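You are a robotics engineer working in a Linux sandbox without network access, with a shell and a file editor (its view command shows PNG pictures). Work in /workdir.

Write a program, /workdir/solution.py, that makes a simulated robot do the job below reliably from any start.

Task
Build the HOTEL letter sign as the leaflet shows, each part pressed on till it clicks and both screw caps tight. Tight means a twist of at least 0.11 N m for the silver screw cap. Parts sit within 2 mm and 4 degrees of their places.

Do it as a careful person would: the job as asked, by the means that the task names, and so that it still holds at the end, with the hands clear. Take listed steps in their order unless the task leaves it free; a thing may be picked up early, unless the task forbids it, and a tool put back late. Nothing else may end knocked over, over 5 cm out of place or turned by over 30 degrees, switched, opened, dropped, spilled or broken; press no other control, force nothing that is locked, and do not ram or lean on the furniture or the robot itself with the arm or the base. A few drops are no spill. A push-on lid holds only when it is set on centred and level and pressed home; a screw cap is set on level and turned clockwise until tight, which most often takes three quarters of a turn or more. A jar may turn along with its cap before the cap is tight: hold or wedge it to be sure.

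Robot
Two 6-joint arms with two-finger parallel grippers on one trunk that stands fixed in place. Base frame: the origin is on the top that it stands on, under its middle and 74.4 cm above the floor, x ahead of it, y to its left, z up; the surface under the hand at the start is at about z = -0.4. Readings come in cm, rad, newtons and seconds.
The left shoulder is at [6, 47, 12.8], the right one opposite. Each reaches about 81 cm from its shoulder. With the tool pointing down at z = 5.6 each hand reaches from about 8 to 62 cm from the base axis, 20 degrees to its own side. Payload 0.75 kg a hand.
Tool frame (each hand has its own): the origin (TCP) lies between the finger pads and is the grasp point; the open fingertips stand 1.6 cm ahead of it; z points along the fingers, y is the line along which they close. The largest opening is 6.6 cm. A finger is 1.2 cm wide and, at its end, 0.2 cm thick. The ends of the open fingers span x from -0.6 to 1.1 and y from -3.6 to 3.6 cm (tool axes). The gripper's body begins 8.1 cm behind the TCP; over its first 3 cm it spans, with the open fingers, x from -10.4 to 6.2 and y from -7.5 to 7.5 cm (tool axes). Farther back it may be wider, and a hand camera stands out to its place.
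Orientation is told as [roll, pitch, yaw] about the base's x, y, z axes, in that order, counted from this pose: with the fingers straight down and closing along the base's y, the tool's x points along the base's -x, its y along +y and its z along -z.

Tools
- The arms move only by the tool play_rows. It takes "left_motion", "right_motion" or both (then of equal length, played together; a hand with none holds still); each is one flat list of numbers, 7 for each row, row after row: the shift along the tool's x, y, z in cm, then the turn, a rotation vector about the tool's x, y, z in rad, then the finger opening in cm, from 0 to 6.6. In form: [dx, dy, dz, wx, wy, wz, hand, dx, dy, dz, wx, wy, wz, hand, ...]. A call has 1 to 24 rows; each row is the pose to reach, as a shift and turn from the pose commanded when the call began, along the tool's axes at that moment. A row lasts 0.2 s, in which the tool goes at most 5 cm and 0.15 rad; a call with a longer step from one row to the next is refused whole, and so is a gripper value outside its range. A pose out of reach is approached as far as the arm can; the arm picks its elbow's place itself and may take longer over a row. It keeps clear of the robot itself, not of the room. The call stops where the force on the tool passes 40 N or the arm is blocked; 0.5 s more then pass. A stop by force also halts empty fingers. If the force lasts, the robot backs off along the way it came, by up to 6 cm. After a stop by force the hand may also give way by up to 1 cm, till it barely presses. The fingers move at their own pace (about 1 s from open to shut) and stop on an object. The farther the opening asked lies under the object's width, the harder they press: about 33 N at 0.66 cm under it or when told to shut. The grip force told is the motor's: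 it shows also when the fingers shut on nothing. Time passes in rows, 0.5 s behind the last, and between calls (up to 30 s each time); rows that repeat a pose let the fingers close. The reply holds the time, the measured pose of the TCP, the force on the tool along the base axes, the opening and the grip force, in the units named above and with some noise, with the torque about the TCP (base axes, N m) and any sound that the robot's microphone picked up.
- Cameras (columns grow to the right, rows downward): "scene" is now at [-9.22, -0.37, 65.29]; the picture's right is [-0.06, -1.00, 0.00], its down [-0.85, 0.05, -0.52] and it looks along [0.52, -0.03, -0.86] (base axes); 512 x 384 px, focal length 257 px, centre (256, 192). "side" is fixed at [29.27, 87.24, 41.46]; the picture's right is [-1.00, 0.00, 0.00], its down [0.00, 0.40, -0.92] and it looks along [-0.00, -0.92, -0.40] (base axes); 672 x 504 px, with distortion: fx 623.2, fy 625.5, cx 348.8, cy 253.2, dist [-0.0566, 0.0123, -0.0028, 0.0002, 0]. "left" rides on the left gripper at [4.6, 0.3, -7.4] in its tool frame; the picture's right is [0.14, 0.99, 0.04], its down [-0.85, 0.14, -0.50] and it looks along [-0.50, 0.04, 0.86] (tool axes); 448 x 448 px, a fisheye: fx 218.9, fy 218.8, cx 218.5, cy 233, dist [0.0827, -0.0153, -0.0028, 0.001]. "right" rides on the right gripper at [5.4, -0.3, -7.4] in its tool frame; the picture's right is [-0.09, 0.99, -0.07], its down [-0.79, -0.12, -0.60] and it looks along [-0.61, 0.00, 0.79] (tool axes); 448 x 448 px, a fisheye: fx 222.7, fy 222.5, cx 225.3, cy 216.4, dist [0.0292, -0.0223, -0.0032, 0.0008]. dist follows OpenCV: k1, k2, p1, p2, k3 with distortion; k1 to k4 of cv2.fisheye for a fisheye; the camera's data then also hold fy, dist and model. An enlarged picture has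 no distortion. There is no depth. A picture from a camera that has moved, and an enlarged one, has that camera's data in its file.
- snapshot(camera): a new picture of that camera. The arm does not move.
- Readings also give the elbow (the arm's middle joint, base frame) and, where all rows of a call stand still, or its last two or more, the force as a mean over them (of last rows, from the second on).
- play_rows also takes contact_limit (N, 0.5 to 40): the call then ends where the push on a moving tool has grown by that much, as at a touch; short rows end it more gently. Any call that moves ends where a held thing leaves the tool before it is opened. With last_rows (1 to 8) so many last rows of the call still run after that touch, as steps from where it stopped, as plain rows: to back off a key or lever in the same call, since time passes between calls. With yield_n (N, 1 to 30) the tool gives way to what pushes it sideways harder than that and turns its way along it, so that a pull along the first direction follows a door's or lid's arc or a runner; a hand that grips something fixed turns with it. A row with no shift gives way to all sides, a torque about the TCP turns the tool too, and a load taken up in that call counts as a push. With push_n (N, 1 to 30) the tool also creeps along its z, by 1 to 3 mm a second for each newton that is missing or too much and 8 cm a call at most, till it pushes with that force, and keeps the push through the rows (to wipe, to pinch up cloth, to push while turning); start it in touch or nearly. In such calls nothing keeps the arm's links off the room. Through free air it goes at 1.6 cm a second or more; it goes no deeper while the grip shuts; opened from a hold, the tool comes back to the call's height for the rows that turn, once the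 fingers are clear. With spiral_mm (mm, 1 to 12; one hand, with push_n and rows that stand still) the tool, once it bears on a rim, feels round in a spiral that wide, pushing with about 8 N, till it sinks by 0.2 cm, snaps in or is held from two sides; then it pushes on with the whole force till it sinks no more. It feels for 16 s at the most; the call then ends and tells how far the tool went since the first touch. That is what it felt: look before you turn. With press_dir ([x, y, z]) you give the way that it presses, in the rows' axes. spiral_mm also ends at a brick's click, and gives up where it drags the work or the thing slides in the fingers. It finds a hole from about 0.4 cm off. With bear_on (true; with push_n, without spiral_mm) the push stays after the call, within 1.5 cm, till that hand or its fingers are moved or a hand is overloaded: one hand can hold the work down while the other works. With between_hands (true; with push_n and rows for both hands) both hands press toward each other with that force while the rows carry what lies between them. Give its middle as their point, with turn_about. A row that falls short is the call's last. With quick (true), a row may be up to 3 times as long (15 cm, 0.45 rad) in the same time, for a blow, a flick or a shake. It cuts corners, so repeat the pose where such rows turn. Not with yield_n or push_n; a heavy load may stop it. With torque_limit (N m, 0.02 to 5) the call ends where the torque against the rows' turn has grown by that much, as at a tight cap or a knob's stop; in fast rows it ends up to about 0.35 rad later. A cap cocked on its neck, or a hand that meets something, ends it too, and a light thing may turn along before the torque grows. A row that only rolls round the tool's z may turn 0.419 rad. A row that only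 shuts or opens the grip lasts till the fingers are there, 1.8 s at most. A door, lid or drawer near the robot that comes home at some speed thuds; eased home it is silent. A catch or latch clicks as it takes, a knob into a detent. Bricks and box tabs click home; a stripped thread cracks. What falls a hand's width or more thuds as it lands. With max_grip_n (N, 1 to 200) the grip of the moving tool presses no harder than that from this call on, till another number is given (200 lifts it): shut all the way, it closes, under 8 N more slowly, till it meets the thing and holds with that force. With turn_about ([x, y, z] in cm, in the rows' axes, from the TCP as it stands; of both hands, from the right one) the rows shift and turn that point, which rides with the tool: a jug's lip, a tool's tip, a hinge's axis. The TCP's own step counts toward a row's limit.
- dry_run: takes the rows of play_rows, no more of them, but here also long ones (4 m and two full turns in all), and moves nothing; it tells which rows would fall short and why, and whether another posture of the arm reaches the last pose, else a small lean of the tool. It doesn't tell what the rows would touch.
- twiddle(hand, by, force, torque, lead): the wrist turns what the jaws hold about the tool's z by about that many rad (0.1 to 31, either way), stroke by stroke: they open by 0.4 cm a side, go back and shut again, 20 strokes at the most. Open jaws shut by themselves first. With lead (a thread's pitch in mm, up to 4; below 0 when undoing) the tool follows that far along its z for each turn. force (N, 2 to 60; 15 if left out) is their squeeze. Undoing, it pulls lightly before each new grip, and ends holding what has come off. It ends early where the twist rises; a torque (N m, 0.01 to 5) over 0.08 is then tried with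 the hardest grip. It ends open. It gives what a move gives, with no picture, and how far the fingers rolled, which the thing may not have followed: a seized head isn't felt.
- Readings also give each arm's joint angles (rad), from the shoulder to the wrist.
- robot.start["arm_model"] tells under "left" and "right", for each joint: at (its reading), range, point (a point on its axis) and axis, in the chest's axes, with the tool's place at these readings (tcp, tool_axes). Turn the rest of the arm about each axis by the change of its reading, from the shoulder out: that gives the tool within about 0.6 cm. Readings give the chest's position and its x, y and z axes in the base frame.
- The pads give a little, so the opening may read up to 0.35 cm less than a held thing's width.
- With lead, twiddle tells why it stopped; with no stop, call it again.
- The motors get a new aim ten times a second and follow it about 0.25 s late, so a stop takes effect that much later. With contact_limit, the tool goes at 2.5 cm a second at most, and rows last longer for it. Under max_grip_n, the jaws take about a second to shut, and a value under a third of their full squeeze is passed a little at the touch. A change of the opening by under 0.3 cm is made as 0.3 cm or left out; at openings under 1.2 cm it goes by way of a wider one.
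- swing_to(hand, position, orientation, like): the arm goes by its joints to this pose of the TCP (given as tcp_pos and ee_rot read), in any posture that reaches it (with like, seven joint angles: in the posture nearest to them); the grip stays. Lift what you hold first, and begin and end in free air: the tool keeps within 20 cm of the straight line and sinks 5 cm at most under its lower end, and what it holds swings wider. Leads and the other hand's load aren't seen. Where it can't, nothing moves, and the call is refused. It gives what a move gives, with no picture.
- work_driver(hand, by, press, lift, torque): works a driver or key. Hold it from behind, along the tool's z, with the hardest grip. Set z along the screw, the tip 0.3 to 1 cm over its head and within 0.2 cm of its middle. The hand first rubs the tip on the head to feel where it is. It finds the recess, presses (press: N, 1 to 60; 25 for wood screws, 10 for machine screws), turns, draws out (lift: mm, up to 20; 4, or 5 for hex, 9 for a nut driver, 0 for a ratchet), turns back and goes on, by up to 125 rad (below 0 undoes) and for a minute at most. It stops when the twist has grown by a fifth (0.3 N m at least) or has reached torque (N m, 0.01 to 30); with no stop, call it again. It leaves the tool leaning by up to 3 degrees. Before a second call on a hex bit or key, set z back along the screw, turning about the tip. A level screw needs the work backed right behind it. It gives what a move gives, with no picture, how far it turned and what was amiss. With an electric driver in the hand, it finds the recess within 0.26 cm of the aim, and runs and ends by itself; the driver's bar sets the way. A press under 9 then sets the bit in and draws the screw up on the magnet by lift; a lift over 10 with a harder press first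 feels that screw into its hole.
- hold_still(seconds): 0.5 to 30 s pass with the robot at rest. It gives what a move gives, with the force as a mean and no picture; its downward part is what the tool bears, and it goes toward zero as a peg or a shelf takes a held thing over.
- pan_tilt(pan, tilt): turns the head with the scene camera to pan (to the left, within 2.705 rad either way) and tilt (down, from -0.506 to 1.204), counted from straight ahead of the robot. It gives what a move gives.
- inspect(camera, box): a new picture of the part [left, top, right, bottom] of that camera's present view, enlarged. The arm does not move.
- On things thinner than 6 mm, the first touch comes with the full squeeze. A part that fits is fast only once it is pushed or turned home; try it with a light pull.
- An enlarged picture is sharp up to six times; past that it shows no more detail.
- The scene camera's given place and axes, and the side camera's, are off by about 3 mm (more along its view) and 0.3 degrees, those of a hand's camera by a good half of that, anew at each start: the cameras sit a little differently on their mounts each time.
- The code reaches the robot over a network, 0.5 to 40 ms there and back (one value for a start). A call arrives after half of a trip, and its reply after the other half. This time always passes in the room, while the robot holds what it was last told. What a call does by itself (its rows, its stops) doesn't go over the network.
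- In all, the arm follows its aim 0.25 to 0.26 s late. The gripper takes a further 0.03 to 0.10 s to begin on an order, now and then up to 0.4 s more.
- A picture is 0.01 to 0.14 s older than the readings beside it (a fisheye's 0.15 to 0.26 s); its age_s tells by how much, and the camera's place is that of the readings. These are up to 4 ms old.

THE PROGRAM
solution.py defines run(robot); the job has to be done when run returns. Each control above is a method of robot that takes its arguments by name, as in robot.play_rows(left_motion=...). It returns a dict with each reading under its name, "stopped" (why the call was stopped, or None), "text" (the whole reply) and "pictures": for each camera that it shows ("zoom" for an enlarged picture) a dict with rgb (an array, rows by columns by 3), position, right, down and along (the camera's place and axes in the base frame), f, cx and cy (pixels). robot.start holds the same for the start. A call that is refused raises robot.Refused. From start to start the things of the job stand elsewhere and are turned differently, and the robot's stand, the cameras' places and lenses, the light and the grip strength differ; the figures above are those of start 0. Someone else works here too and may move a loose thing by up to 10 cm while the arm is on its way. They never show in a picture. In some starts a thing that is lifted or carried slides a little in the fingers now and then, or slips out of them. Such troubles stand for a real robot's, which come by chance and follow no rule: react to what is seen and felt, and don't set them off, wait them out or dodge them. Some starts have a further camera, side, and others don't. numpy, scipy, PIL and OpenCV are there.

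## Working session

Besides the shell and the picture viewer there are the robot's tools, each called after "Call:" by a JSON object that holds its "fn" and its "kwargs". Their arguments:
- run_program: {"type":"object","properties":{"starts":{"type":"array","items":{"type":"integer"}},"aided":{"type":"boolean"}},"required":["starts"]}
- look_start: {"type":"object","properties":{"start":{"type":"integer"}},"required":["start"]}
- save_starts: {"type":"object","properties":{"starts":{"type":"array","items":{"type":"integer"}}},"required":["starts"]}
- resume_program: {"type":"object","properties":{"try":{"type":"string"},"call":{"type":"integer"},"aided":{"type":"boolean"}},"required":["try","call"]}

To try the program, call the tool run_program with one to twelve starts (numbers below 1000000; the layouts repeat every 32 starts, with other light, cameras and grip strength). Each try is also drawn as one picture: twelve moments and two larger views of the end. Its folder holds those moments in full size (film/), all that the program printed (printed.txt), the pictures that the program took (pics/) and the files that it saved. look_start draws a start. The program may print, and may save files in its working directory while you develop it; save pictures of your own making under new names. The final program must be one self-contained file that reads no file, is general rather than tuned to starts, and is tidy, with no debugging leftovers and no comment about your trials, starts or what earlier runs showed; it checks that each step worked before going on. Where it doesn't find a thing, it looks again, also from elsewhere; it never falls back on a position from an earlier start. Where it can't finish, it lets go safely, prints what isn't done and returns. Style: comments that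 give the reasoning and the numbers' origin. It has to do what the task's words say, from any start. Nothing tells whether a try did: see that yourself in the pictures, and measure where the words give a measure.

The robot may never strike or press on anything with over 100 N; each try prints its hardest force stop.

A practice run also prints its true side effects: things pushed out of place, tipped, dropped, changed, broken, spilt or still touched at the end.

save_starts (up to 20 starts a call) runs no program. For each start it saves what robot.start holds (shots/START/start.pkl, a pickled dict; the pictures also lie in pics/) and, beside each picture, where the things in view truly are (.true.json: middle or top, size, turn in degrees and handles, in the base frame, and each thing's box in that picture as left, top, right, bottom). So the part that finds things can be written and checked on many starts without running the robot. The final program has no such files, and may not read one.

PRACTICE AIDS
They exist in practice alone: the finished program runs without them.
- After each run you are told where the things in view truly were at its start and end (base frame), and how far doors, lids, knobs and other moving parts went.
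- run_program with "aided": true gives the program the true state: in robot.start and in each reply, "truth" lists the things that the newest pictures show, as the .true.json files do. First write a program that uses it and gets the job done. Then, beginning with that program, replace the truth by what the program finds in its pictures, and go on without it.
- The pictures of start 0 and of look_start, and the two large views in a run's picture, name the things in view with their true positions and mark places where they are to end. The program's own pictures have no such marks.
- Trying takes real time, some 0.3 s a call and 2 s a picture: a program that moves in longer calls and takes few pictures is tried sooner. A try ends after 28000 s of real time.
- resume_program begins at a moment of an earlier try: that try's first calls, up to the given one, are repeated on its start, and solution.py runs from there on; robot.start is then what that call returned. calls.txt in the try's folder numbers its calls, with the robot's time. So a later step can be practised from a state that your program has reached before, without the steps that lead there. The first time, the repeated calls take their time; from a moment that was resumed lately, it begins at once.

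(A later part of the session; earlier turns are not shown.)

```bash
cd /workdir && ./seg 032_start89 800 1025; echo; ./seg 032_start83 850 1100; echo; ./seg 032_start88 950 1200
```

```text
 803 lower [-.22 -.09 .57 -0 0 -0] [-.13 -.01 .48 0 -.01 0] [-1.9 3.8 10.7]
 807 push 0 [0 -.04 .06 .01 -.01 0] [25.83 9.11 4.28] [-.2 2.5 5.5]
 811 #93 look .96/1130 [-.02 -.04 .01] STANDS .99 [-.01 -.01 .11 .01 -0 .01]
 816 lower [-1.7 3.1 12.6]
 817 HEARD snap None [.8 -.1 17.4]
 817 push 18 [25.79 8.97 4.7] [.8 -.1 17.4]
 818 push 0 [25.79 9.08 4.69] [-.8 .8 .1]
 819 MOVE face H right [41.09 -36.32 .93] -> [37.07 1.81 .91] stage lean 10 10 w 5.53 cost 2.9 wall 1702
 827 #94 look .97/87 [-.04 -.04 -.02] part .97 [-.03 .04 -.01 0 -0 -0] 
 837 #95 look .98/55 [-.01 .02 -.05] took True .95 w 5.47 miss [-.05 0 .12]
 841 #96 look .87/120 [.03 -.06 -.05] hold .92 [.01 -.01 .01 0 0 -0] w 5.47
 846 lower [-3.2 -4.9 5.7]
 848 MOVE face H left [37.21 1.84 .91] -> [25.59 16.81 4.17] seat lean 0 0 w 5.53 cost .2 wall 1741
 858 #97 look .98/765 [-.05 -.03 -.06] part .95 [-.08 -.42 .01 -0 0 .02] 
 871 #98 look .82/473 [.01 -.02 -.02] took True .97 w 5.47 miss [.13 -.05 .3]
 875 #99 look .94/862 [.09 -.01 -.01] hold .96 [-.02 -.02 .2 0 -.01 -0] w 5.47
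 878 #100 look .96/778 [-.07 -.05 -.02] hold .97 [-.01 0 0 -0 0 -0] w 5.47
 883 lower [-.01 -.01 .66 -0 -0 -0] [.02 .02 .09 .01 -.01 -0] [-1.3 2.6 7.6]
 886 #101 look .96/880 [.02 .02 -.03] STANDS .99 [.04 .01 .1 .01 -0 -0]
 891 lower [-1.9 2.6 11.8]
 892 HEARD snap None [1.8 .5 17.6]
 892 push 18 [25.71 16.74 4.67] [1.8 .5 17.6]
 893 push 0 [25.71 16.76 4.66] [.3 -1.6 1.6]
 894 MOVE bar right [44.98 -11.05 1.01] -> [42 0 7.13] stage lean 10 46 w 1.68 cost 4.1 wall 1806
 902 #102 look .96/302 [-.06 -.05 -.15] part .86 [.12 .03 .26 -.14 1.56 -0] 
 902 #102 look .96/302 [-.06 -.05 -.15] took False .79/0.86 w 6.37 miss [-2.07 .35 5.9]
 902 MOVE bar right [45.1 -11.02 1.27] -> [19.83 1.25 1.89] seat lean 0 0 w 1.18 cost 2.9 wall 1815
 905 #103 look .96/351 [-.01 -.11 -.08] part .87 [-.11 -.37 -.24 -.14 1.56 -0] 
 905 #103 look .96/351 [-.01 -.11 -.08] took False .71/0.87 w 6.37 miss [-1.74 -.18 6.66]
 905 MOVE bar right [44.99 -11.4 1.02] -> [42 0 7.13] stage lean 10 46 w 1.68 cost 4.2 wall 1819
 911 #104 look .88/294 [-.07 -.02 -.11] part .81 [.08 .1 -0 0 0 .01] 
 924 #105 look .80/168 [-.09 -.02 .03] took True .86 w 1.59 miss [-.03 .03 .16]
 929 #106 look .93/627 [-.07 -.05 .02] hold .89 [.14 -0 .01 .04 .02 .02] w 1.59
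 949 #108 look .91/447 [.07 -.06 -.01] HANDED .85 w 1.08 [-.04 0 .04 0 0 0]
 954 #109 look .94/649 [-.01 -.01 -.01] hold .96 [.02 -.1 -.01 .02 0 -.01] w 1.08
 957 #110 look .93/647 [.02 0 -.07] hold .99 [-.16 .09 -0 -0 .01 -0] w 1.08
 965 lower [.25 -.6 .82 -.02 -.13 -0] [.2 -.45 .52 -.01 -.13 -0] [-3.4 6.1 14.1]
 968 push 2 [-.12 -.66 .2 -.01 -.11 .01] [19.68 2.97 2.19] [5 -2.5 10.9]
 969 push 1 [-.12 -.53 .18 0 -.1 .01] [19.67 3.1 2.19] [3.5 -1.2 8.2]
 971 push 1 [-.11 -.53 .17 0 -.1 .01] [19.68 3.1 2.18] [5.9 -6.3 11.6]
 972 push 1 [-.1 -.1 -.03 .02 -.09 .02] [19.67 3.52 2.01] [7.3 -8.9 6.8]
 974 push 1 [-.1 -.1 -.07 .02 -.09 .02] [19.67 3.52 1.97] [5.7 -9 8.7]
 976 lower [-.1 -.09 -.09 .02 -.09 .02] [-.09 -.14 -.09 .02 -.09 .01] [-1.5 6.5 13.3]
 980 #111 look .96/750 [-0 .04 -.08] STANDS .95 [.01 -.04 -.09 .01 .01 0]
 989 lower [-1.3 7.2 7.8]
 991 push 18 [19.69 1.2 2.65] [2.7 .1 19.9]
 992 push 24 [19.69 1.2 2.65] [1.1 1.2 24.1]
 993 push 29 [19.69 1.2 2.65] [2.2 .3 31.9]
 995 HEARD None stopped in row 4 (left hand): the force on the tool passed its limit at 41 N (the readings are from after the stop); th
 995 MISHAP stopped in row 4 (left hand): the force on the tool passed its limit at 41 N (the readings are from after the stop); the co
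1003 #112 SURVEY missing [] scale .987 [24.51 1.44 1.5]
1009 #113 look .95/790 [-.07 .03 .02] STANDS .97 [-.01 -.05 -.11 .01 0 -0]
1014 lower [-1.5 2.9 8.6]
1015 push 18 [19.81 1.31 2.68] [1.9 -1.4 20.6]
1017 push 24 [19.8 1.31 2.68] [1.3 -.1 24.3]
1018 push 29 [19.79 1.31 2.68] [2.6 0 29.9]
1019 push 33 [19.79 1.31 2.68] [1.3 2.7 31.3]
1020 push 36 [19.8 1.31 2.68] [1.7 1.1 37.4]
1022 push 0 [19.89 1.48 2.68] [-.5 2.3 -.7]
1023 MOVE bar right [19.77 1.33 1.88] -> [34 0 8.67] stage lean 10 46 w 1.18 cost 7.3 wall 1999

 856 #97 look .93/734 [.03 0 .1] part .94 [-.21 -.08 .01 0 0 -.02] 
 870 #98 look .93/538 [-.07 .04 -.05] took True .97 w 5.41 miss [-.1 0 -.01]
 874 #99 look .91/765 [0 .03 -.09] hold .95 [-.01 .02 -0 .01 0 -0] w 5.41
 877 #100 look .94/593 [-0 -.05 -.03] hold .96 [0 0 0 0 0 0] w 5.41
 886 lower [.09 .07 .5 0 -0 0] [-.02 .05 .11 0 -.01 0] [-.6 2.3 3.3]
 889 #101 look .91/854 [.01 -.01 -.02] STANDS .99 [.01 0 .1 0 -0 -.01]
 894 lower [-1.8 3.7 12.5]
 895 HEARD snap None [2.7 .4 17.8]
 895 push 18 [26.55 14.03 4.71] [2.7 .4 17.8]
 896 push 0 [26.56 14.06 4.73] [.1 -.9 1.8]
 898 MOVE bar right [49.35 -15.81 1.03] -> [42 0 8.71] stage lean 10 46 w 1.69 cost 5.1 wall 1799
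 905 #102 look .97/236 [-.12 -.01 -.03] part .88 [.02 .04 -.02 -0 -0 0] 
 916 #103 look .90/152 [.01 -.08 -.03] took True .90 w 1.56 miss [.04 .07 -.1]
 920 #104 look .94/490 [-.04 .02 -.16] hold .85/0.85 [-.07 .01 .02 -.01 -.02 0] w 1.56
 941 #106 look .44/122 [-.1 .05 .08] HANDED .90 w 1.07 [0 0 .1 0 -.01 0]
 946 #107 look .94/857 [-.09 .02 -.04] hold .95 [-.17 -0 -.01 .01 0 0] w 1.07
 951 #108 look .91/691 [-.04 .06 -.13] hold .98 [.19 .02 0 .03 -.02 -0] w 1.07
 957 lower [.23 .54 .83 .02 -.13 0] [.23 .66 .43 .03 -.13 0] [-.1 3 7]
 960 push 2 [-.2 .77 .18 .04 -.11 .01] [21.04 -3.32 1.97] [3.2 -1.3 6.8]
 961 push 1 [-.18 .57 .14 .03 -.11 .01] [21.07 -3.52 1.95] [2.4 2 7.8]
 963 push 1 [-.18 .34 .09 .02 -.11 .01] [21.08 -3.75 1.93] [2.2 -.1 9.4]
 964 push 1 [-.18 -.02 -.01 0 -.11 0] [21.1 -4.12 1.86] [1.6 1.3 3.8]
 966 push 1 [-.18 -.11 .02 0 -.11 0] [21.1 -4.2 1.9] [2.1 3.3 3.8]
 967 push 1 [-.18 -.14 .01 0 -.11 0] [21.1 -4.23 1.89] [-.1 9.2 3.9]
 970 lower [-.19 -.13 .01 0 -.11 0] [-.15 -.09 -.13 .01 -.12 0] [-.6 6.1 6.9]
 974 #109 look .93/750 [.02 .05 -.01] STANDS .94 [-.01 -.08 -.09 .01 .01 -0]
 979 lower [-.3 2.7 8.7]
 980 push 18 [21.12 -1.85 2.72] [3.5 -4.5 19.2]
 981 push 24 [21.11 -1.84 2.73] [1.9 -1.7 22.9]
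 983 push 29 [21.1 -1.84 2.73] [2.8 -.1 31.3]
 984 push 33 [21.1 -1.84 2.74] [4 -2.4 36.5]
 985 push 0 [21.13 -1.83 2.72] [-.2 -1.3 3.6]
 988 #110 look .93/833 [-.01 .01 -.08] STANDS .94 [-.01 -.09 -.01 .02 -0 0]
 993 lower [-2.3 3.5 9.8]
 994 push 18 [21.12 -1.95 2.67] [3.4 -2.8 21.1]
 995 push 24 [21.11 -1.94 2.67] [3.2 -4.5 27.7]
 997 push 29 [21.1 -1.95 2.68] [2.7 -1.5 31]
 998 HEARD None stopped in row 4 (left hand): the force on the tool passed its limit at 41 N (the readings are from after the stop); th
 998 MISHAP stopped in row 4 (left hand): the force on the tool passed its limit at 41 N (the readings are from after the stop); the co
1006 #111 SURVEY missing [] scale .996 [25.88 -1.65 1.5]
1006 MISHAP the part has to come out again
1006 #112 SURVEY missing [] scale .996 [25.88 -1.65 1.5]
1006 MOVE bar right [21.09 -1.92 1.81] -> [21.11 -1.93 1.89] seat lean 6 0 w 1.20 cost 4.2 wall 1994
1016 #113 look .89/957 [-.04 .05 -.01] part .85 [.04 .5 .54 -.03 -.1 -.03] 
1016 #113 look .89/957 [-.04 .05 -.01] took False .90/0.89 w 6.60 miss [.26 -.55 4.59]
1016 MOVE bar right [21.14 -1.42 2.35] -> [21.11 -1.93 1.89] seat lean 0 0 w 1.20 cost 3.5 wall 2003
1022 #114 look .93/1229 [-.04 -.04 -.03] part .96 [-.06 -.47 -.04 -.07 -.02 -0] 
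1034 #115 look .93/908 [0 .02 -.02] took True .93 w 1.07 miss [.02 -.09 -.18]
1036 #116 look .92/783 [.04 .04 .07] hold .77/0.78 [-.19 .02 .01 -0 -.12 -.01] w 1.07
1039 #117 look .92/783 [-.07 .03 -.05] hold .78/0.74 [-.03 .12 -0 .02 .08 .04] w 1.07
1048 lower [.11 -.55 .81 -.02 -.13 0] [.1 -.54 .79 -.03 -.13 0] [-2.5 -4.8 16]
1050 push 2 [-.21 -.55 .5 -.03 -.11 -.01] [20.93 -.62 2.24] [2.9 3.3 13.2]
1052 push 1 [-.21 -.55 .48 -.03 -.1 -.01] [20.93 -.62 2.23] [2.7 -.5 15.9]
1053 push 1 [-.23 -.39 .44 -.02 -.1 -.01] [20.91 -.46 2.21] [1.6 -2 12.9]
1055 push 1 [-.25 0 .37 0 -.1 -.01] [20.87 -.06 2.18] [1.5 -3.9 12.9]
1056 push 1 [-.24 .3 .14 .01 -.1 -.01] [20.85 .23 1.97] [1.2 -6 7.9]
1058 push 1 [-.24 .35 .15 .01 -.1 -.01] [20.85 .28 1.98] [1.1 -8.8 10.9]
1060 lower [-.23 .35 .15 .01 -.1 -.01] [-.23 .35 .13 .01 -.1 -.02] [-1.2 -5.9 12.2]
1064 #118 look .92/642 [.05 -.07 0] STANDS .92 [-.02 -.01 .08 -.01 0 -.01]
1071 lower [-.6 -2.5 8.8]
1072 push 18 [21 -1.84 2.74] [-1.6 1 21.3]
1074 push 24 [21.01 -1.83 2.74] [-1.5 1.8 26.8]
1075 push 29 [21.03 -1.83 2.74] [-1.3 2 33.2]
1076 push 0 [20.93 -1.88 2.76] [-1.8 -4 .9]
1078 #119 look .91/714 [-.02 .01 -.05] STANDS .94 [-.04 -.06 .05 -0 -0 -.01]
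1087 lower [-1.3 -5.4 11.3]
1088 push 18 [21.09 -1.83 2.74] [-1 2.2 19.5]
1090 push 24 [21.1 -1.82 2.74] [-3.7 .9 25.7]
1091 push 29 [21.09 -1.82 2.7] [-2.6 -.1 35.9]
1092 push 0 [21.07 -1.84 2.74] [-1 -1.6 1.7]
1093 MOVE bar right [21.11 -1.93 1.89] -> [34 0 8.71] stage lean 10 46 w 1.20 cost 7.2 wall 2129
1097 #120 look .93/1134 [-0 -.02 -0] part .96 [-.04 -.23 .05 .03 -.02 0] 

 950 lower [-.5 -5.1 6.6]
 953 MOVE face H left [15.56 -.83 .15] -> [29.75 10.29 4] seat lean 0 0 w 5.22 cost .1 wall 1884
 964 #103 look .86/537 [.06 .19 0] part .99 [.02 .06 .01 0 0 -0] 
 974 #104 look .88/403 [-.06 -.07 .04] took True .98 w 5.13 miss [.03 -.05 .11]
 977 #105 look .92/848 [.06 .03 -.06] hold .93 [.01 0 -.03 .02 .01 0] w 5.13
 981 #106 look .89/721 [-.03 -.02 -.06] hold .94 [-0 .01 .01 -0 0 -0] w 5.13
 987 lower [.03 .02 .6 -0 0 0] [.02 .03 .08 -.01 .01 0] [-1.2 1.9 7.2]
 991 #107 look .91/929 [-0 .02 -.01] STANDS .97 [-.03 .01 .11 -.01 -0 -0]
 996 lower [-3 3.6 11.1]
 997 push 18 [29.73 10.35 4.6] [-1.4 -2.8 17.2]
 999 HEARD snap None [-.4 -.6 24.7]
 999 push 24 [29.72 10.35 4.55] [-.4 -.6 24.7]
1000 push 0 [29.7 10.37 4.58] [.3 -.3 1.1]
1001 MOVE bar right [51.63 -19.3 1.04] -> [42 0 8.43] stage lean 10 46 w 1.58 cost 5.0 wall 1952
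1010 #108 look .98/270 [-.08 .1 -.14] part .93 [.04 .09 -0 -0 -0 0] 
1021 #109 look .99/131 [.06 .03 -.11] took True .80 w 1.48 miss [-.11 .04 -.09]
1026 #110 look .96/865 [.09 .1 .05] hold .76/0.72 [.05 -.02 .02 -.02 .02 0] w 1.48
1049 #112 look .36/121 [-.06 -.02 -.19] HANDED .94 w 1.04 [.03 0 .03 0 -0 0]
1053 #113 look .92/722 [-.06 -.02 -.1] hold .96 [-.09 .05 -.01 -.03 -0 -.01] w 1.00
1056 #114 look .91/647 [-.03 .06 -.07] hold .89 [0 -.02 -.02 -.01 0 0] w 1.00
1065 lower [-.49 -.52 .92 -.02 .13 -0] [-.38 -.62 .43 -.03 .13 -0] [-2.9 7.3 9.6]
1067 push 3 [.11 -.66 .17 -.04 .11 0] [24.84 -5.94 1.88] [3.8 -.8 9.1]
1069 push 1 [.11 -.64 .17 -.04 .11 0] [24.84 -5.96 1.88] [3.4 -2.1 14.1]
1070 push 1 [.11 -.35 .13 -.02 .11 0] [24.86 -6.25 1.88] [3.7 -2.4 12]
1072 push 1 [.08 .03 -.11 -0 .11 0] [24.9 -6.64 1.68] [3.6 -.3 4.4]
1073 push 1 [.09 .06 -.13 -0 .11 0] [24.9 -6.67 1.66] [-.9 11.1 5.6]
1076 lower [.08 .07 -.12 -0 .11 0] [.08 .08 -.12 -.01 .11 0] [-.3 1.9 8.6]
1081 #115 look .92/755 [-.04 .02 -.03] STANDS .97 [.03 -.02 .13 -.02 0 0]
1086 lower [.7 .8 9.6]
1087 push 18 [25.09 -4.65 2.66] [-1.2 -4 19.6]
1088 push 24 [25.08 -4.65 2.65] [0 -4 26.4]
1090 push 29 [25.08 -4.65 2.65] [-3.4 2.2 27.6]
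1091 push 33 [25.09 -4.65 2.64] [-.1 -4.7 34.9]
1092 push 0 [24.96 -4.61 2.69] [-1.9 1.6 -.8]
1095 #116 look .92/707 [-.06 .09 -.05] STANDS .97 [.02 -.03 .11 -.02 0 0]
1099 lower [-1.9 5.1 4.7]
1101 push 18 [24.96 -4.59 2.59] [-.3 -2.9 18.8]
1102 push 24 [24.95 -4.59 2.58] [-1.6 -.8 23.5]
1103 push 29 [24.96 -4.59 2.57] [-2.6 -.2 28.3]
1105 HEARD None stopped in row 4 (left hand): the force on the tool passed its limit at 40 N (the readings are from after the stop); th
1105 MISHAP stopped in row 4 (left hand): the force on the tool passed its limit at 40 N (the readings are from after the stop); the co
1114 #117 SURVEY missing [] scale .932 [29.34 -4.36 1.48]
1114 MISHAP the part has to come out again
1114 #118 SURVEY missing [] scale .932 [29.33 -4.37 1.48]
1114 MOVE bar right [24.88 -4.65 1.74] -> [24.86 -4.63 1.85] seat lean 4 0 w 1.12 cost 4.0 wall 2135
1123 #119 look .92/1050 [.04 .09 .19] part .95 [-.01 -.13 .19 -.01 -.08 -.01] 
1133 #120 look .93/854 [-.01 -.05 -.18] took True .96 w 1.02 miss [-.04 -.11 -.03]
1135 #121 look .93/796 [-.06 .01 -.01] hold .96 [-.07 0 0 0 -.03 -.01] w 1.00
1140 #122 look .95/729 [-.03 .02 -.09] hold .94 [.21 -.01 0 -0 -.02 0] w 1.00
1148 lower [-.33 .58 .7 .02 .13 0] [-.3 .59 .66 .03 .13 -0] [-2.2 -4.3 14.4]
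1151 push 3 [.18 .57 .42 .03 .1 -.01] [24.62 -3.14 2.2] [4.4 .9 11.4]
1152 push 1 [.17 .54 .39 .03 .1 -.01] [24.63 -3.11 2.17] [2.7 -2.3 12.3]
1154 push 1 [.13 .15 .03 .02 .1 -.01] [24.63 -2.72 1.84] [2.9 -.8 7.6]
1155 push 1 [.13 .15 .03 .02 .1 -.01] [24.63 -2.72 1.84] [1.6 -4.4 9.1]
1157 push 1 [.13 .14 .03 .02 .1 -.01] [24.63 -2.71 1.85] [.8 -10.1 10.5]
1159 lower [.14 .15 .14 .02 .1 -.01] [.1 .16 .03 .03 .1 -.01] [-2.7 -6.1 9.5]
1164 #123 look .94/665 [.03 -.03 .02] STANDS .95 [-.01 .01 .05 .01 -0 -.01]
1169 lower [-2.9 -5.6 12.2]
1171 push 18 [24.83 -4.56 2.63] [.7 -.4 18.8]
1172 push 24 [24.83 -4.56 2.63] [.6 -.5 25.3]
1173 push 29 [24.82 -4.56 2.62] [1.1 0 28]
1175 push 33 [24.82 -4.55 2.62] [1.7 1.3 37.8]
1176 push 0 [24.83 -4.56 2.64] [-.9 -1.5 .8]
1178 #124 look .95/623 [.02 -.02 -.02] STANDS .94 [0 -.06 .07 -.05 0 -0]
1185 lower [-.6 -1.7 7.8]
1187 push 18 [24.79 -4.64 2.61] [0 -1.1 17.3]
1188 push 24 [24.8 -4.63 2.61] [.8 .2 23.2]
1189 push 29 [24.8 -4.63 2.6] [2 .4 31.7]
1191 push 33 [24.78 -4.62 2.6] [1 -.2 37.1]
1192 push 0 [24.84 -4.67 2.63] [-1.3 -2.4 -.6]
1193 MOVE bar right [24.86 -4.63 1.85] -> [34 0 8.42] stage lean 10 46 w 1.12 cost 7.1 wall 2253
1196 #125 look .95/1152 [.07 -.04 -.03] part .95 [-.04 -.09 .02 .01 .06 -0] 
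```

```bash
cd /workdir; ls runs/032_start89 | head -20; ls runs/032_start89/film
```

```text
001s.pkl
001survey.jpg
008.pkl
008sight.jpg
010hold.jpg
011hold.jpg
012seated.jpg
013.pkl
013sight.jpg
015hold.jpg
016hold.jpg
017seated.jpg
018.pkl
018sight.jpg
020hold.jpg
021hold.jpg
022seated.jpg
023.pkl
023sight.jpg
025hold.jpg
00_0s.png
01_73s.png
02_129s.png
03_181s.png
04_284s.png
05_440s.png
06_675s.png
07_878s.png
08_1059s.png
09_1178s.png
10_1309s.png
11_1502s.png
```

```bash
cd /workdir && cat src/g_bench.py
```

```text
# --------------------------------------------------------------------------
# What is known about the bench
# --------------------------------------------------------------------------

KINDS = ("bar", "block", "face", "module", "cap")  # in the order of search: least mistakable first
KIT = ([("bar", "")] + [(kind, letter) for kind in ("block", "face") for letter in LETTERS]
       + [("module", "")] * 5 + [("cap", "")] * 2)


def rolled(T, quarters):
    """A module's or bar's pose, turned about its long axis."""
    return T @ pose(turn=(0, quarters * np.pi / 2, 0))


def grey_patches(view, grey):
    """Places on the bench that look grey or white, and their colours."""
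    points = Relief.points(0)[120:560:12, 120:1000:12]
    colours = view.sample(view.project(points))
    plain = tints(colours, grey)["block"] > 0.99
    return points[plain], colours[plain]


class Bench:
    """The plate, its surroundings, and the loose and the seated parts."""

    def __init__(self, view, plate, scale):
        self.scale, self.shapes = scale, kit_shapes(scale)
        self.plate = Body(self.shapes["plate", ""], plate, "plate")
        self.mat = Body(self.shapes["mat", ""], plate, "mat")
        self.room = surroundings(plate, scale)
        self.loose, self.seated, self.refuted = [], [], []
        self.level = plate[2, 3] - SIZE["plate_z"] * scale
        self.grey = np.median(view.sample(view.project(np.linspace((9, -30, 0), (9, 30, 0), 60))), 0)
        self.patches, self.colours = grey_patches(view, self.grey)
        self.floor = Relief(-9, [self.mat] + self.room).heights
        self.cluttered = 0
        survey = self.search(view, KINDS[:3])
        pixels = survey.above.project(Relief.points(self.level))
        self.cluttered = survey.above.sample(pixels, survey.clutter())

    def sign(self, but=None):
        return [body for body in [self.plate] + self.seated if body is not but]

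    def things(self, but=None):
        return self.sign(but) + [part for part in self.loose if part is not but]

    def relief(self, but=None):
        """What a hand has to clear. Other people's things are taken to be 4 cm high."""
        return Relief(self.floor + 4 * self.cluttered, self.things(but))

    def grey_in(self, view):
        """The table's grey as a view would show it: each camera has its own colour cast."""
        pixels = view.project(self.patches)
        pairs = np.array([view.sample(pixels), self.colours]) + 10
        new, old = pairs[:, view.shows(pixels) & (abs(pairs - 160) < 95).all((0, 2))]
        gain = np.median(unit(new / old), 0) if len(new) > 10 else np.ones(3)
        return (self.grey + 10) * gain / gain[1] - 10

    def missing(self):
        keys = list(KIT)
        for part in self.loose + self.seated:
            keys.remove((part.kind, part.letter))
        return keys

    def review(self, view):
        """Checks in a new panorama where everything is, and forgets what isn't there."""
        fit = fit_body(view, self.plate, self.things(self.plate), spread((0.3, 0.3, 0.01), (1e-4, 1e-4, 0.01)))
        if fit.score > 0.7:
            for body in self.sign()[::-1]:
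                body.T = fit.T @ inv(self.plate.T) @ body.T
        suspects = [part for part in self.seated if part.was_fast and not part.fast]
        if suspects or len(self.seated) == len(KIT):
            for part in [part for part in self.seated if self.is_gone(view, part)]:
                self.seated.remove(part)
                for suspect in suspects if part.fast else ():
                    suspect.fast = True
        found = [self.find_again(view, part) for part in self.loose]
        self.loose = apart([pair for pair in found if pair[1] > least_score(pair[0].kind)], 0)

    def is_gone(self, view, part):
        """Whether a part should show in its seat and doesn't; there it would score over 0.75."""
        others = self.things(part)
        return (len(own_edges(view, part, others)[0]) > 30
                and fit_body(view, part, others, spread(0.1, 0.02)).score < 0.6)

    def unseat(self, part):
        self.seated.remove(part)
        self.loose.append(part)

    def find_again(self, view, part):
        """Like identify. A part left at its seat is more likely stuck in it than lying on it."""
        others = self.things(part)
        ground = Relief(self.floor, others)
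        found, score = self.identify(view, part, others, ground)
        if part.seat is not None or score < least_score(part.kind) + 0.1:
            propped, better = self.identify(view, part, others, None)
            if better > score + (0.1 if part.seat is None else -0.05):
                # If a loose part seems to reach into the ground, it is nearer than it seems.
                sunk = ground.under(propped.points()).min() - propped.points()[:, 2].min()
                lift = view.rising(propped.T) * max(sunk, 0) * (part.seat is None)
                return propped.at(pose(lift) @ propped.T), better
        return found, score

    def search(self, view, kinds=KINDS):
        """Looks for the missing parts: lying as usual, then on other faces. Only then
        does it take doubtful finds, and last of all parts that are propped up."""
        survey = Survey(view, self.mat, self.level, self.grey_in(view))
        found = collections.defaultdict(list)
        survey.rule_out(self.loose + self.room, self.sign() + [self.mat])
        survey.free &= Relief(self.cluttered, []).under(survey.floor) == 0
        for way, kind in itertools.product(("usual", "other", "doubtful", "propped"), kinds):
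            least = least_score(kind) + 0.12 * (way in ("usual", "other"))
            while True:
                for key in dict.fromkeys(self.missing()):
                    if key[0] == kind and way != "doubtful":
                        found[kind] += self.try_guesses(survey, key, way)
                # An L is most of a T or an E, so a spot goes to the letter that fits best.
                known = len(self.loose)
                for part, score in sorted(found[kind], key=lambda pair: -pair[1]):
                    if (kind, part.letter) in self.missing():
                        self.loose += apart([(part, score)], least, self.loose)
                if len(self.loose) == known:
                    break
                survey.rule_out(self.loose[known:])
        return survey

    def try_guesses(self, survey, key, way):
        """Fits a part at the survey's guesses until it has enough sure finds. Gives (part, score) pairs."""
        part, others, found = Body(self.shapes[key], None, *key), self.things(), []
        ground = None if way == "propped" else Relief(self.floor, others)
        tries = dict(module=100, cap=30).get(part.kind, 8) if ground else 8
        for T in survey.guesses(part, way != "other")[:tries]:
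            # Twice not there for the hand camera: something else looks like the part.
            if sum(other == key and norm(T[:3, 3] - spot) < 1.5 for other, spot in self.refuted) < 2:
                guess, score = self.identify(survey.view, part.at(T), others, ground)
                if part.letter and way == "usual" and 0.45 < score < 0.78:
                    guess, score = self.find_again(survey.view, guess)  # a mere corner may be on the mat
                # Odd poses have to fit better, and so do finds on top of other parts' edges.
                perched = guess.points()[:, 2].min() > self.plate.T[2, 3] + 0.5
                found.append((guess, score - 0.1 * (way != "usual") - 0.1 * perched))
            if len(apart(found, 0.8, self.loose)) == self.missing().count(key) and part.letter not in ("T", "L"):
                break
        return found

    def refute(self, part):
        self.loose.remove(part)
        self.refuted.append(((part.kind, part.letter), part.T[:3, 3]))

    def identify(self, view, part, others, ground):
        """Fits a part near where it is thought to lie, on the ground if one is given, and
        settles which way up it is. Gives the part as found and a score from 0 to 1."""
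        def fitted(T):
            if ground:
                return fit_resting(view, part.at(T), others, ground)
            # Propped up, its ends may be 5 mm off in any direction.
            levers = norm(part.shape.half * (1 - np.eye(3)))
            return fit_body(view, part.at(T), others, spread(0.25, np.minimum(0.25, 0.5 / levers), T))

        fit, tops = fitted(part.T), part.tops
        if part.kind == "bar":
            other = fitted(rolled(fit.T, 1))
            if other.score > fit.score + 0.05 * tops[0]:
                fit, tops = other, np.zeros(4)
        if part.kind == "module":
            tops = seen_leds(view, part.at(fit.T), others, self.scale)
            # Unless seen otherwise, the LEDs are not underneath: that way it would rock.
            quarters = np.argmax(tops - [0.7 * (rolled(fit.T, k)[2, 2] < -0.7) for k in range(4)])
            if quarters:
                fit, tops = fitted(rolled(fit.T, quarters)), np.roll(tops, -quarters)
        part = part.at(fit.T)
        part.tops = tops
        core = apply(part.T, part.shape.core)
        pixels = view.project(core[~hidden(view.T[:3, 3], core, others)])
        tint = tints(view.sample(pixels[view.shows(pixels)]), self.grey_in(view))[part.kind]
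        # From close by, edges tell more than colours do: the hand's shade is lit by the mat.
        coloured = max(ramp(tint.sum() / (len(tint) + 1), 0.2, 0.6), 0.8 * (norm((part.T - view.T)[:3, 3]) < 18))
        # Any bundle of long lines fits most of a module's edges, but not its ends.
        return part, fit.score * coloured * ramp(fit.count, 5, 20) * ramp(fit.worst, 0.15, 0.5)


def least_score(kind):
    """Parts score over 0.8 and chance under 0.65, but a cap mirrors the ground and shows faintly."""
    return 0.55 if kind == "cap" else 0.68


def apart(found, least, known=()):
    """Of (part, score) pairs, the good parts that overlap no known or better one, best first."""
    parts = []
    for part, score in sorted(found, key=lambda pair: -pair[1]):
        points = np.vstack([part.points(), apply(part.T, part.shape.core)])
        if score > least and all(other.distance(points).min() > -0.2 for other in [*known, *parts]):
            parts.append(part)
    return parts


def seen_leds(view, module, others, scale):
    """Updates what is known of a module's faces. The LEDs are yellower than what is on
    either side of them: by 11 % at least even under glare, still by 5 % seen edge on."""
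    eye, tops = view.T[:3, 3], module.tops.copy()
    spots = scale * np.array([(x, side * SIZE["led_y"] + y, SIZE["module_z"] / 2 + 0.06)
                              for side in (-1, 1) for y in (-0.6, -0.12, 0.12, 0.6)
                              for x in (-0.15, 0, 0.15)])
    for k in range(4):
        T = rolled(module.T, k)
        points = apply(T, spots)
        pixels = view.project(points)
        clear = (view.shows(pixels) & ~hidden(eye, points, others)).reshape(2, -1).all(1)
        r, g, b = np.log(view.sample(pixels).reshape(2, 4, 3, 3).mean(2) + 10).T
        if clear.any():
            yellow = ([-0.5, 0.5, 0.5, -0.5] @ ((r + g) / 2 - b))[clear].min()
            facing = T[:3, 2] @ unit(eye - points.mean(0))
            if yellow > 0.035 + 0.025 * max(facing, 0):
                tops[k] += ramp(facing, -0.12, 0.2) * (1 - tops[k])
            else:
                tops[k] -= ramp(facing, 0, 0.3) * (1 + tops[k])
    return tops


def fit_resting(view, body, others, ground, shift=0.25, turn=0.07):
    """Fits a part that lies on something, level or tipped over an edge.

    A picture tells distance poorly, so the part is slid along the line of
    sight until it touches the ground.
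    """
    def outline(T):
        # Shrunk a little, so that what merely stands beside it doesn't count.
        arms = body.shape.points[::2] @ T[:3, :3].T
        return arms - 0.2 * unit(arms * [1, 1, 0])

    def grounded(T):
        ways = np.arange(-3, 6, 0.02)[:, None] * view.rising(T)
        points = T[:3, 3] + outline(T) + ways[:, None]
        return pose(ways[((ground.under(points) > points[..., 2]).sum(1) <= 1).argmax()]) @ T

    T = grounded(levelled(body.T))
    arms = outline(T)
    heights = ground.under(T[:3, 3] + arms)
    fit = fit_body(view, body.at(T), others, spread((shift, shift, 0.01), (0.003, 0.003, turn)))
    if np.ptp(heights) > 0.2:
        # It takes the slope that lets its centre of mass lie lowest; that is near its middle.
        slopes = np.mgrid[-0.6:0.61:0.03, -0.6:0.61:0.03].reshape(2, -1).T
        middle = (heights - arms[:, 2] - slopes @ arms[:, :2].T).max(1)
        # It looks the same if its points rise along the line of sight, which turns it as well.
        yaws = np.cross(arms, view.rising(T))[:, 2] @ arms[:, :2] / (arms[:, :2] ** 2).sum()
        yaw = yaws @ np.cross(gap(T, body.T)[3:], UP)[:2]
        for a, b in {tuple(slopes[np.argmin(middle + slopes @ arm[:2] * 0.3)]) for arm in arms[::9]}:
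            if np.hypot(a, b) > 0.05:
                start = grounded(moved(T, np.r_[0, 0, 0, b, -a, yaw + yaws @ (a, b)]))
                tipped = fit_body(view, body.at(start), others, spread((shift, shift, 0.01), (0.05, 0.05, turn)))
                tipped.score -= 0.02
                fit = max(fit, tipped, key=lambda f: f.score)
    fit.T = grounded(fit.T)
    return fit
```

```bash
cd /workdir && cat src/e_arm.py
```

```text
# A finger's cross-sections (x0, x1, inner y, outer y, z) in the tool's frame,
# y counted from half the opening; measured in the hand and side cameras'
# pictures. The fingers meet at their tips only.
FINGER = [(-0.15, 0.85, 0.0, 0.1, 1.55), (-0.7, 1.15, 0.15, 0.78, 0.05),
          (-1.82, 1.75, 0.46, 2.15, -3.0), (-2.4, 2.5, 0.6, 2.7, -4.6), (-2.4, 2.6, 0.6, 2.7, -8.1)]
TIP = np.array([0.35, 0.0, 1.55])                  # midway between the fingertips
WIDEST = 6.6
# Each joint sticks until its aim is about this far away (measured in small steps).
DEAD_BAND = np.array([0.008, 0.02, -0.02, 0.008, 0.008, 0.012])
STIFFNESS = np.array([3440, 21200, 18200, 800, 2960, 800])  # N cm/rad, measured by pressing
ROUND = np.array([(np.cos(1.3 * i), np.sin(1.3 * i), 0) for i in range(18)])  # rows; a turn a second


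def finger_corners(opening, side):
    """The corners of one finger's cross-sections, inner ones first."""
    return np.array([[(x, side * (opening / 2 + y), z) for y in (y0, y1) for x in (x0, x1)]
                     for x0, x1, y0, y1, z in FINGER])


def hand_points(opening):
    """Points on the last 4.5 cm of the fingers, and coarser ones on the rest of the hand."""
    ends, rest = [], []
    for side in (-1, 1):
        corners = finger_corners(opening, side)
        rings = np.hstack([corners, (corners[:, ::2] + corners[:, 1::2]) / 2])
        ends += [*np.linspace(rings[0], rings[1], 5)[:-1], *np.linspace(rings[1], rings[2], 5)]
        rest += list(corners[3:])
    # The body, as the task gives it, and the camera's housing.
    outline = np.array(rectangle(-2.1, 0, 8.3, 7.5))
    outline = np.linspace(outline, np.roll(outline, 1, 0), 9)[1:].reshape(-1, 2)
    rest += [np.insert(outline, 2, -8.1, 1), np.insert(outline[::2], 2, -14, 1),
             np.linspace((7.2, -2.4, -6.1), (7.2, 2.4, -6.1), 3)]
    return np.vstack(ends), np.vstack(rest)


def backed(T, distance):
    return T @ pose((0, 0, -distance))


class Mishap(Exception):
    """Things are not as expected: time to let go, look over the bench and try anew."""


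class Listener:
    """Passes calls on to the robot, and counts the catches heard to take and to come loose."""

    def __init__(self, robot):
        self.robot, self.start = robot, robot.start
        self.clicks = self.pops = 0

    def __getattr__(self, control):
        def call(**arguments):
            try:
                reply = getattr(self.robot, control)(**arguments)
            except self.robot.Refused as refusal:
                raise Mishap(str(refusal)) from refusal
            heard = str(reply.get("heard"))
            self.clicks += heard.count("snap") + heard.count("click")
            self.pops += heard.count("pop")
            return reply
        return call


class Arm:
    """Moves one arm, and knows where its tool truly is."""

    def __init__(self, robot, name):
        self.robot, self.name = robot, name
        start = robot.start
        self.chain = Chain(start["arm_model"][name], np.array(start["chest position"]))
        # Drawn in like this, it hides nothing from the scene camera.
        self.rest = pose(self.chain.shoulder + (19, 0, 13), DOWN)
        self.calibrated, self.stops = False, 0     # stops: since it last was at rest
        self.shunned = []                          # poses at which something has just gone wrong
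        self.held = self.hold = self.grip = None   # the part in hand, its pose there, its width
        self.note(robot.hold_still(seconds=0.5))
        self.aim, self.opening = self.q, min(self.width, WIDEST)
        mount = inv(self.chain.tool(self.q)) @ self.snapshot().T
        self.calibration = Calibration(self.chain, mount, np.array(start["pictures"]["scene"]["position"]))

    def note(self, reply):
        self.force, self.torque = (np.array(reply[self.name + key]) for key in ("_contact_force", "_ft_torque"))
        self.q = self.chain.angles(read_pose(reply, self.name))
        self.width = reply[self.name + "_gripper_width"]
        return reply

    @property
    def T(self):
        return self.calibration.poses(self.q)[0]

    def snapshot(self):
        return View(self.robot.snapshot(camera=self.name)["pictures"][self.name])

    def find_mount(self):
        """Corrects the camera's place on the hand by the outline of the open fingers."""
        view = self.snapshot()
        view.T = self.calibration.mount
        lines = []
        for side in (-1, 1):
            tip, _, root = finger_corners(self.width, side)[:3]
            lines += [(tip[0], root[0], 20), (tip[3], root[3], 20), (tip[0], tip[1], 6)]
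        points = np.vstack([a + np.linspace(0.12, 0.8, n)[:, None] * (b - a) for a, b, n in lines])
        tangents = np.vstack([[unit(b - a)] * n for a, b, n in lines])
        fit = match(view, np.eye(4), points, tangents, spread(0.2, 1e-4))
        if fit.score > 0.5:
            self.calibration.mount = inv(fit.T) @ view.T
        return fit.score > 0.5

    def picture(self):
        """A picture of the hand camera, without the fingers and the lens's black corners."""
        view = self.snapshot()
        view.T = self.calibration.mount
        view.usable[:] = 0
        cv2.circle(view.usable, np.int32(view.centre), int(1.2 * view.f[0]), 1, -1)
        for side in (-1, 1):
            corners = finger_corners(self.width, side)
            for a, b in zip(corners, corners[1:]):
                slices = view.project(np.linspace(a, b, 5))
                for pair in zip(slices, slices[1:]):
                    cv2.fillConvexPoly(view.usable, cv2.convexHull(np.int32(np.vstack(pair).round())), 0)
        view.usable = cv2.erode(view.usable, np.ones((7, 7)), borderValue=0)
        view.T = self.calibration.poses(self.q)[1]
        return view

    def look(self, landmarks, others=()):
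        """Takes a picture and finds the camera's pose from the things in it."""
        view = self.picture()
        view.T, covariance = self.calibration.expect(self.q)
        expected, origin = view.T, pose(view.T[:3, 3])
        T = origin
        for first in (True, False):
            points, tangents = visible_edges(view, landmarks, others)
            view.T, points = expected, points - origin[:3, 3]
            fit = (match(view, T, points, tangents, 2 * covariance) if first else
                   refine(view, points, tangents, T, origin, np.linalg.inv(2 * covariance), (3, 2, 2)))
            T = fit.T
            view.T = origin @ inv(T) @ expected
        view.fit, view.surprise = fit, gap(expected, view.T)
        if fit.score > 0.5:
            self.calibration.learn(self.q, view.T, fit.information / 2)
        else:
            view.T = expected
        return view

    def aim_for(self, q):
        """The aim that makes up for gravity's sag (fitted to the readings)."""
        upper, fore = np.sin(q[1]), np.sin(q[1] + q[2])
        return q - np.array([0, 0.016 * upper + 0.011 * fore, 0.0087 * fore, 0, 0, 0])

    def swing(self, q):
        """Goes to an absolute pose, after which the robot's aim is known exactly."""
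        T = self.chain.tool(self.aim_for(q))
        self.note(self.robot.swing_to(hand=self.name, position=T[:3, 3].tolist(),
                                      orientation=list(map(float, roll_pitch_yaw(T)))))
        self.aim = self.aim_for(q)

    def play(self, aims, opening=None, step=4.5):
        """Plays rows through these joint aims, with more between them where a step (cm) is too long."""
        self.opening = self.opening if opening is None else float(np.clip(opening, 0, WIDEST))
        path = []
        for a, b in zip([self.aim, *aims], aims):
            for n in itertools.count(int(abs(b - a).max() / 0.145) + 1):
                tools = [self.chain.tool(q) for q in np.linspace(a, b, n + 1)]
                sizes = norm(np.reshape(list(map(gap, tools, tools[1:])), (n, 2, 3)))
                if (sizes < (step, 0.145)).all():
                    break
            path += list(np.linspace(a, b, n + 1)[1:])
        for chunk in np.array_split(path, (len(path) + 23) // 24):
            back = inv(self.chain.tool(self.aim))
            rows = [np.r_[gap(pose(), back @ self.chain.tool(aim)), self.opening] for aim in chunk]
            reply = self.note(self.robot.play_rows(**{self.name + "_motion": np.ravel(rows).tolist()}))
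            if reply["stopped"] or "out of reach" in reply["text"]:
                self.aim = self.q                  # as the robot has it after a stop
                self.stops += 1
                if "left the tool" in reply["text"]:
                    self.held = None
                raise Mishap(reply["stopped"] or "out of reach")
            self.aim = chunk[-1]
            if self.robot.pops:
                raise Mishap("a fitted part has come loose")

    def go(self, poses, opening=None, step=2.0):
        aims = [self.aim_for(self.calibration.angles(T)) for T in poses]
        # The last row stands still: the hand camera's pictures are 0.25 s old.
        self.play(aims + aims[-1:], opening, step)

    def travel(self, goal, relief, opening=None):
        """Goes to a pose over all that is in the way, and over a part that someone may have moved there."""
        points = np.vstack([*hand_points(self.width), *hand_points(opening or self.width)])
        start = self.T
        clearance = 1.6 if norm((goal - start)[:2, 3]) < 6 else 4
        if self.held:
            # A load goes low in case it falls; yet it may slide by 8 mm, and sag if held off its middle.
            points = np.vstack([points, apply(self.hold, self.held.shape.points[::4])])
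            clearance = 2 + 2 * ramp(norm(self.hold[:3, 3] - TIP), 0.5, 3)
        for height in min(start[2, 3], goal[2, 3]) + np.arange(0, 25, 1.5):
            ends = [raised(T, max(0, height - T[2, 3])) for T in (start, goal)]
            path = np.linspace(*map(self.calibration.angles, ends), 40)
            poses = np.array([self.calibration.poses(q)[0] for q in path])
            room = relief.headroom(apply(poses, points), 1.25)
            if room.min() > clearance:
                break
        self.go([T for T, end in zip(ends, (start, goal)) if T[2, 3] > end[2, 3]] + [goal], opening, 4.0)

    def settle(self, T, within, tries, opening=None, give_up=np.inf):
        """Brings the tool to T, and tells how far off it is. The aim runs ahead by
        the joints' dead band, then swings through it and dies down, which leaves
        them near its middle; what remains is taken off the next try's aim."""
        q = self.calibration.angles(T)
        aim = self.aim_for(q)
        fading = np.array([1.5, -1.3, 1.1, -0.9, 0.7, -0.5, 0])[:, None]
        ahead = np.clip(3 * (q - self.q), -0.7 * abs(DEAD_BAND), 0.7 * abs(DEAD_BAND))
        approach = list(np.linspace(self.aim_for(self.q), aim, 4)[[1, 2, 3, 3]] + ahead)
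        for attempt in range(tries):
            self.play(approach + list(aim + fading * DEAD_BAND), opening)
            error = norm(gap(self.T, T) * [1, 1, 0.5, 3, 3, 6])
            if not within < error < give_up:
                break
            aim, approach = aim + (q - self.q) / (attempt + 1.5), []
        return error

    def tip_rates(self, q):
        return self.chain.jacobian(q, apply(self.chain.tool(q), TIP))

    def above(self, T, height):
        """The pose from which lower, along its arc about the shoulder, gets to T."""
        way = self.tip_rates(self.calibration.angles(T))[:3, 1]
        return pose(height * way / way[2]) @ T

    def lower(self, distance, force):
        """Lowers onto something by the shoulder alone: the other joints stay stuck,
        so nothing drifts sideways."""
        lever = -self.tip_rates(self.q)[2, 1]
        aim = self.aim.copy()
        aim[1] = self.aim_for(self.q)[1] + DEAD_BAND[1] + distance / lever + force * lever / STIFFNESS[1]
        self.play([*np.linspace(self.aim, aim, 7)[1:], aim])

    def push(self, forces, aim):
        """Plays rows that add these forces (N) at the fingertips to what the aim brings."""
        self.play(list(aim + forces @ self.tip_rates(self.q)[:3] / STIFFNESS))

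    def stir(self):
        """Pushes round and round with a growing force, while the wrist rolls to and fro by a degree."""
        forces = np.linspace([1], [3.3], len(ROUND)) * ROUND
        rolls = np.outer(0.03 * np.sin(0.8 * np.arange(len(ROUND))), np.eye(6)[5])
        self.push(np.pad(forces, ((0, 2), (0, 0))), self.aim + np.pad(rolls, ((0, 2), (0, 0))))

    def slide(self, shifts):
        """Pushes so that the fingertips, unless held up, make these level shifts."""
        rates = self.tip_rates(self.q)[:2]
        forces = np.array(shifts)[:, :2] @ np.linalg.inv(rates / STIFFNESS @ rates.T)
        self.push(np.insert(forces, 2, 0, 1), self.aim)

    def release(self, retreat=3.5):
        self.held = None
        self.play([self.aim] * 2, self.width + SLACK + 0.1)
        self.go([backed(self.T, retreat)])

    def offset_from(self, T):
        """How far the held part is from a pose."""
        return (self.T @ self.hold - T)[:3, 3]
```

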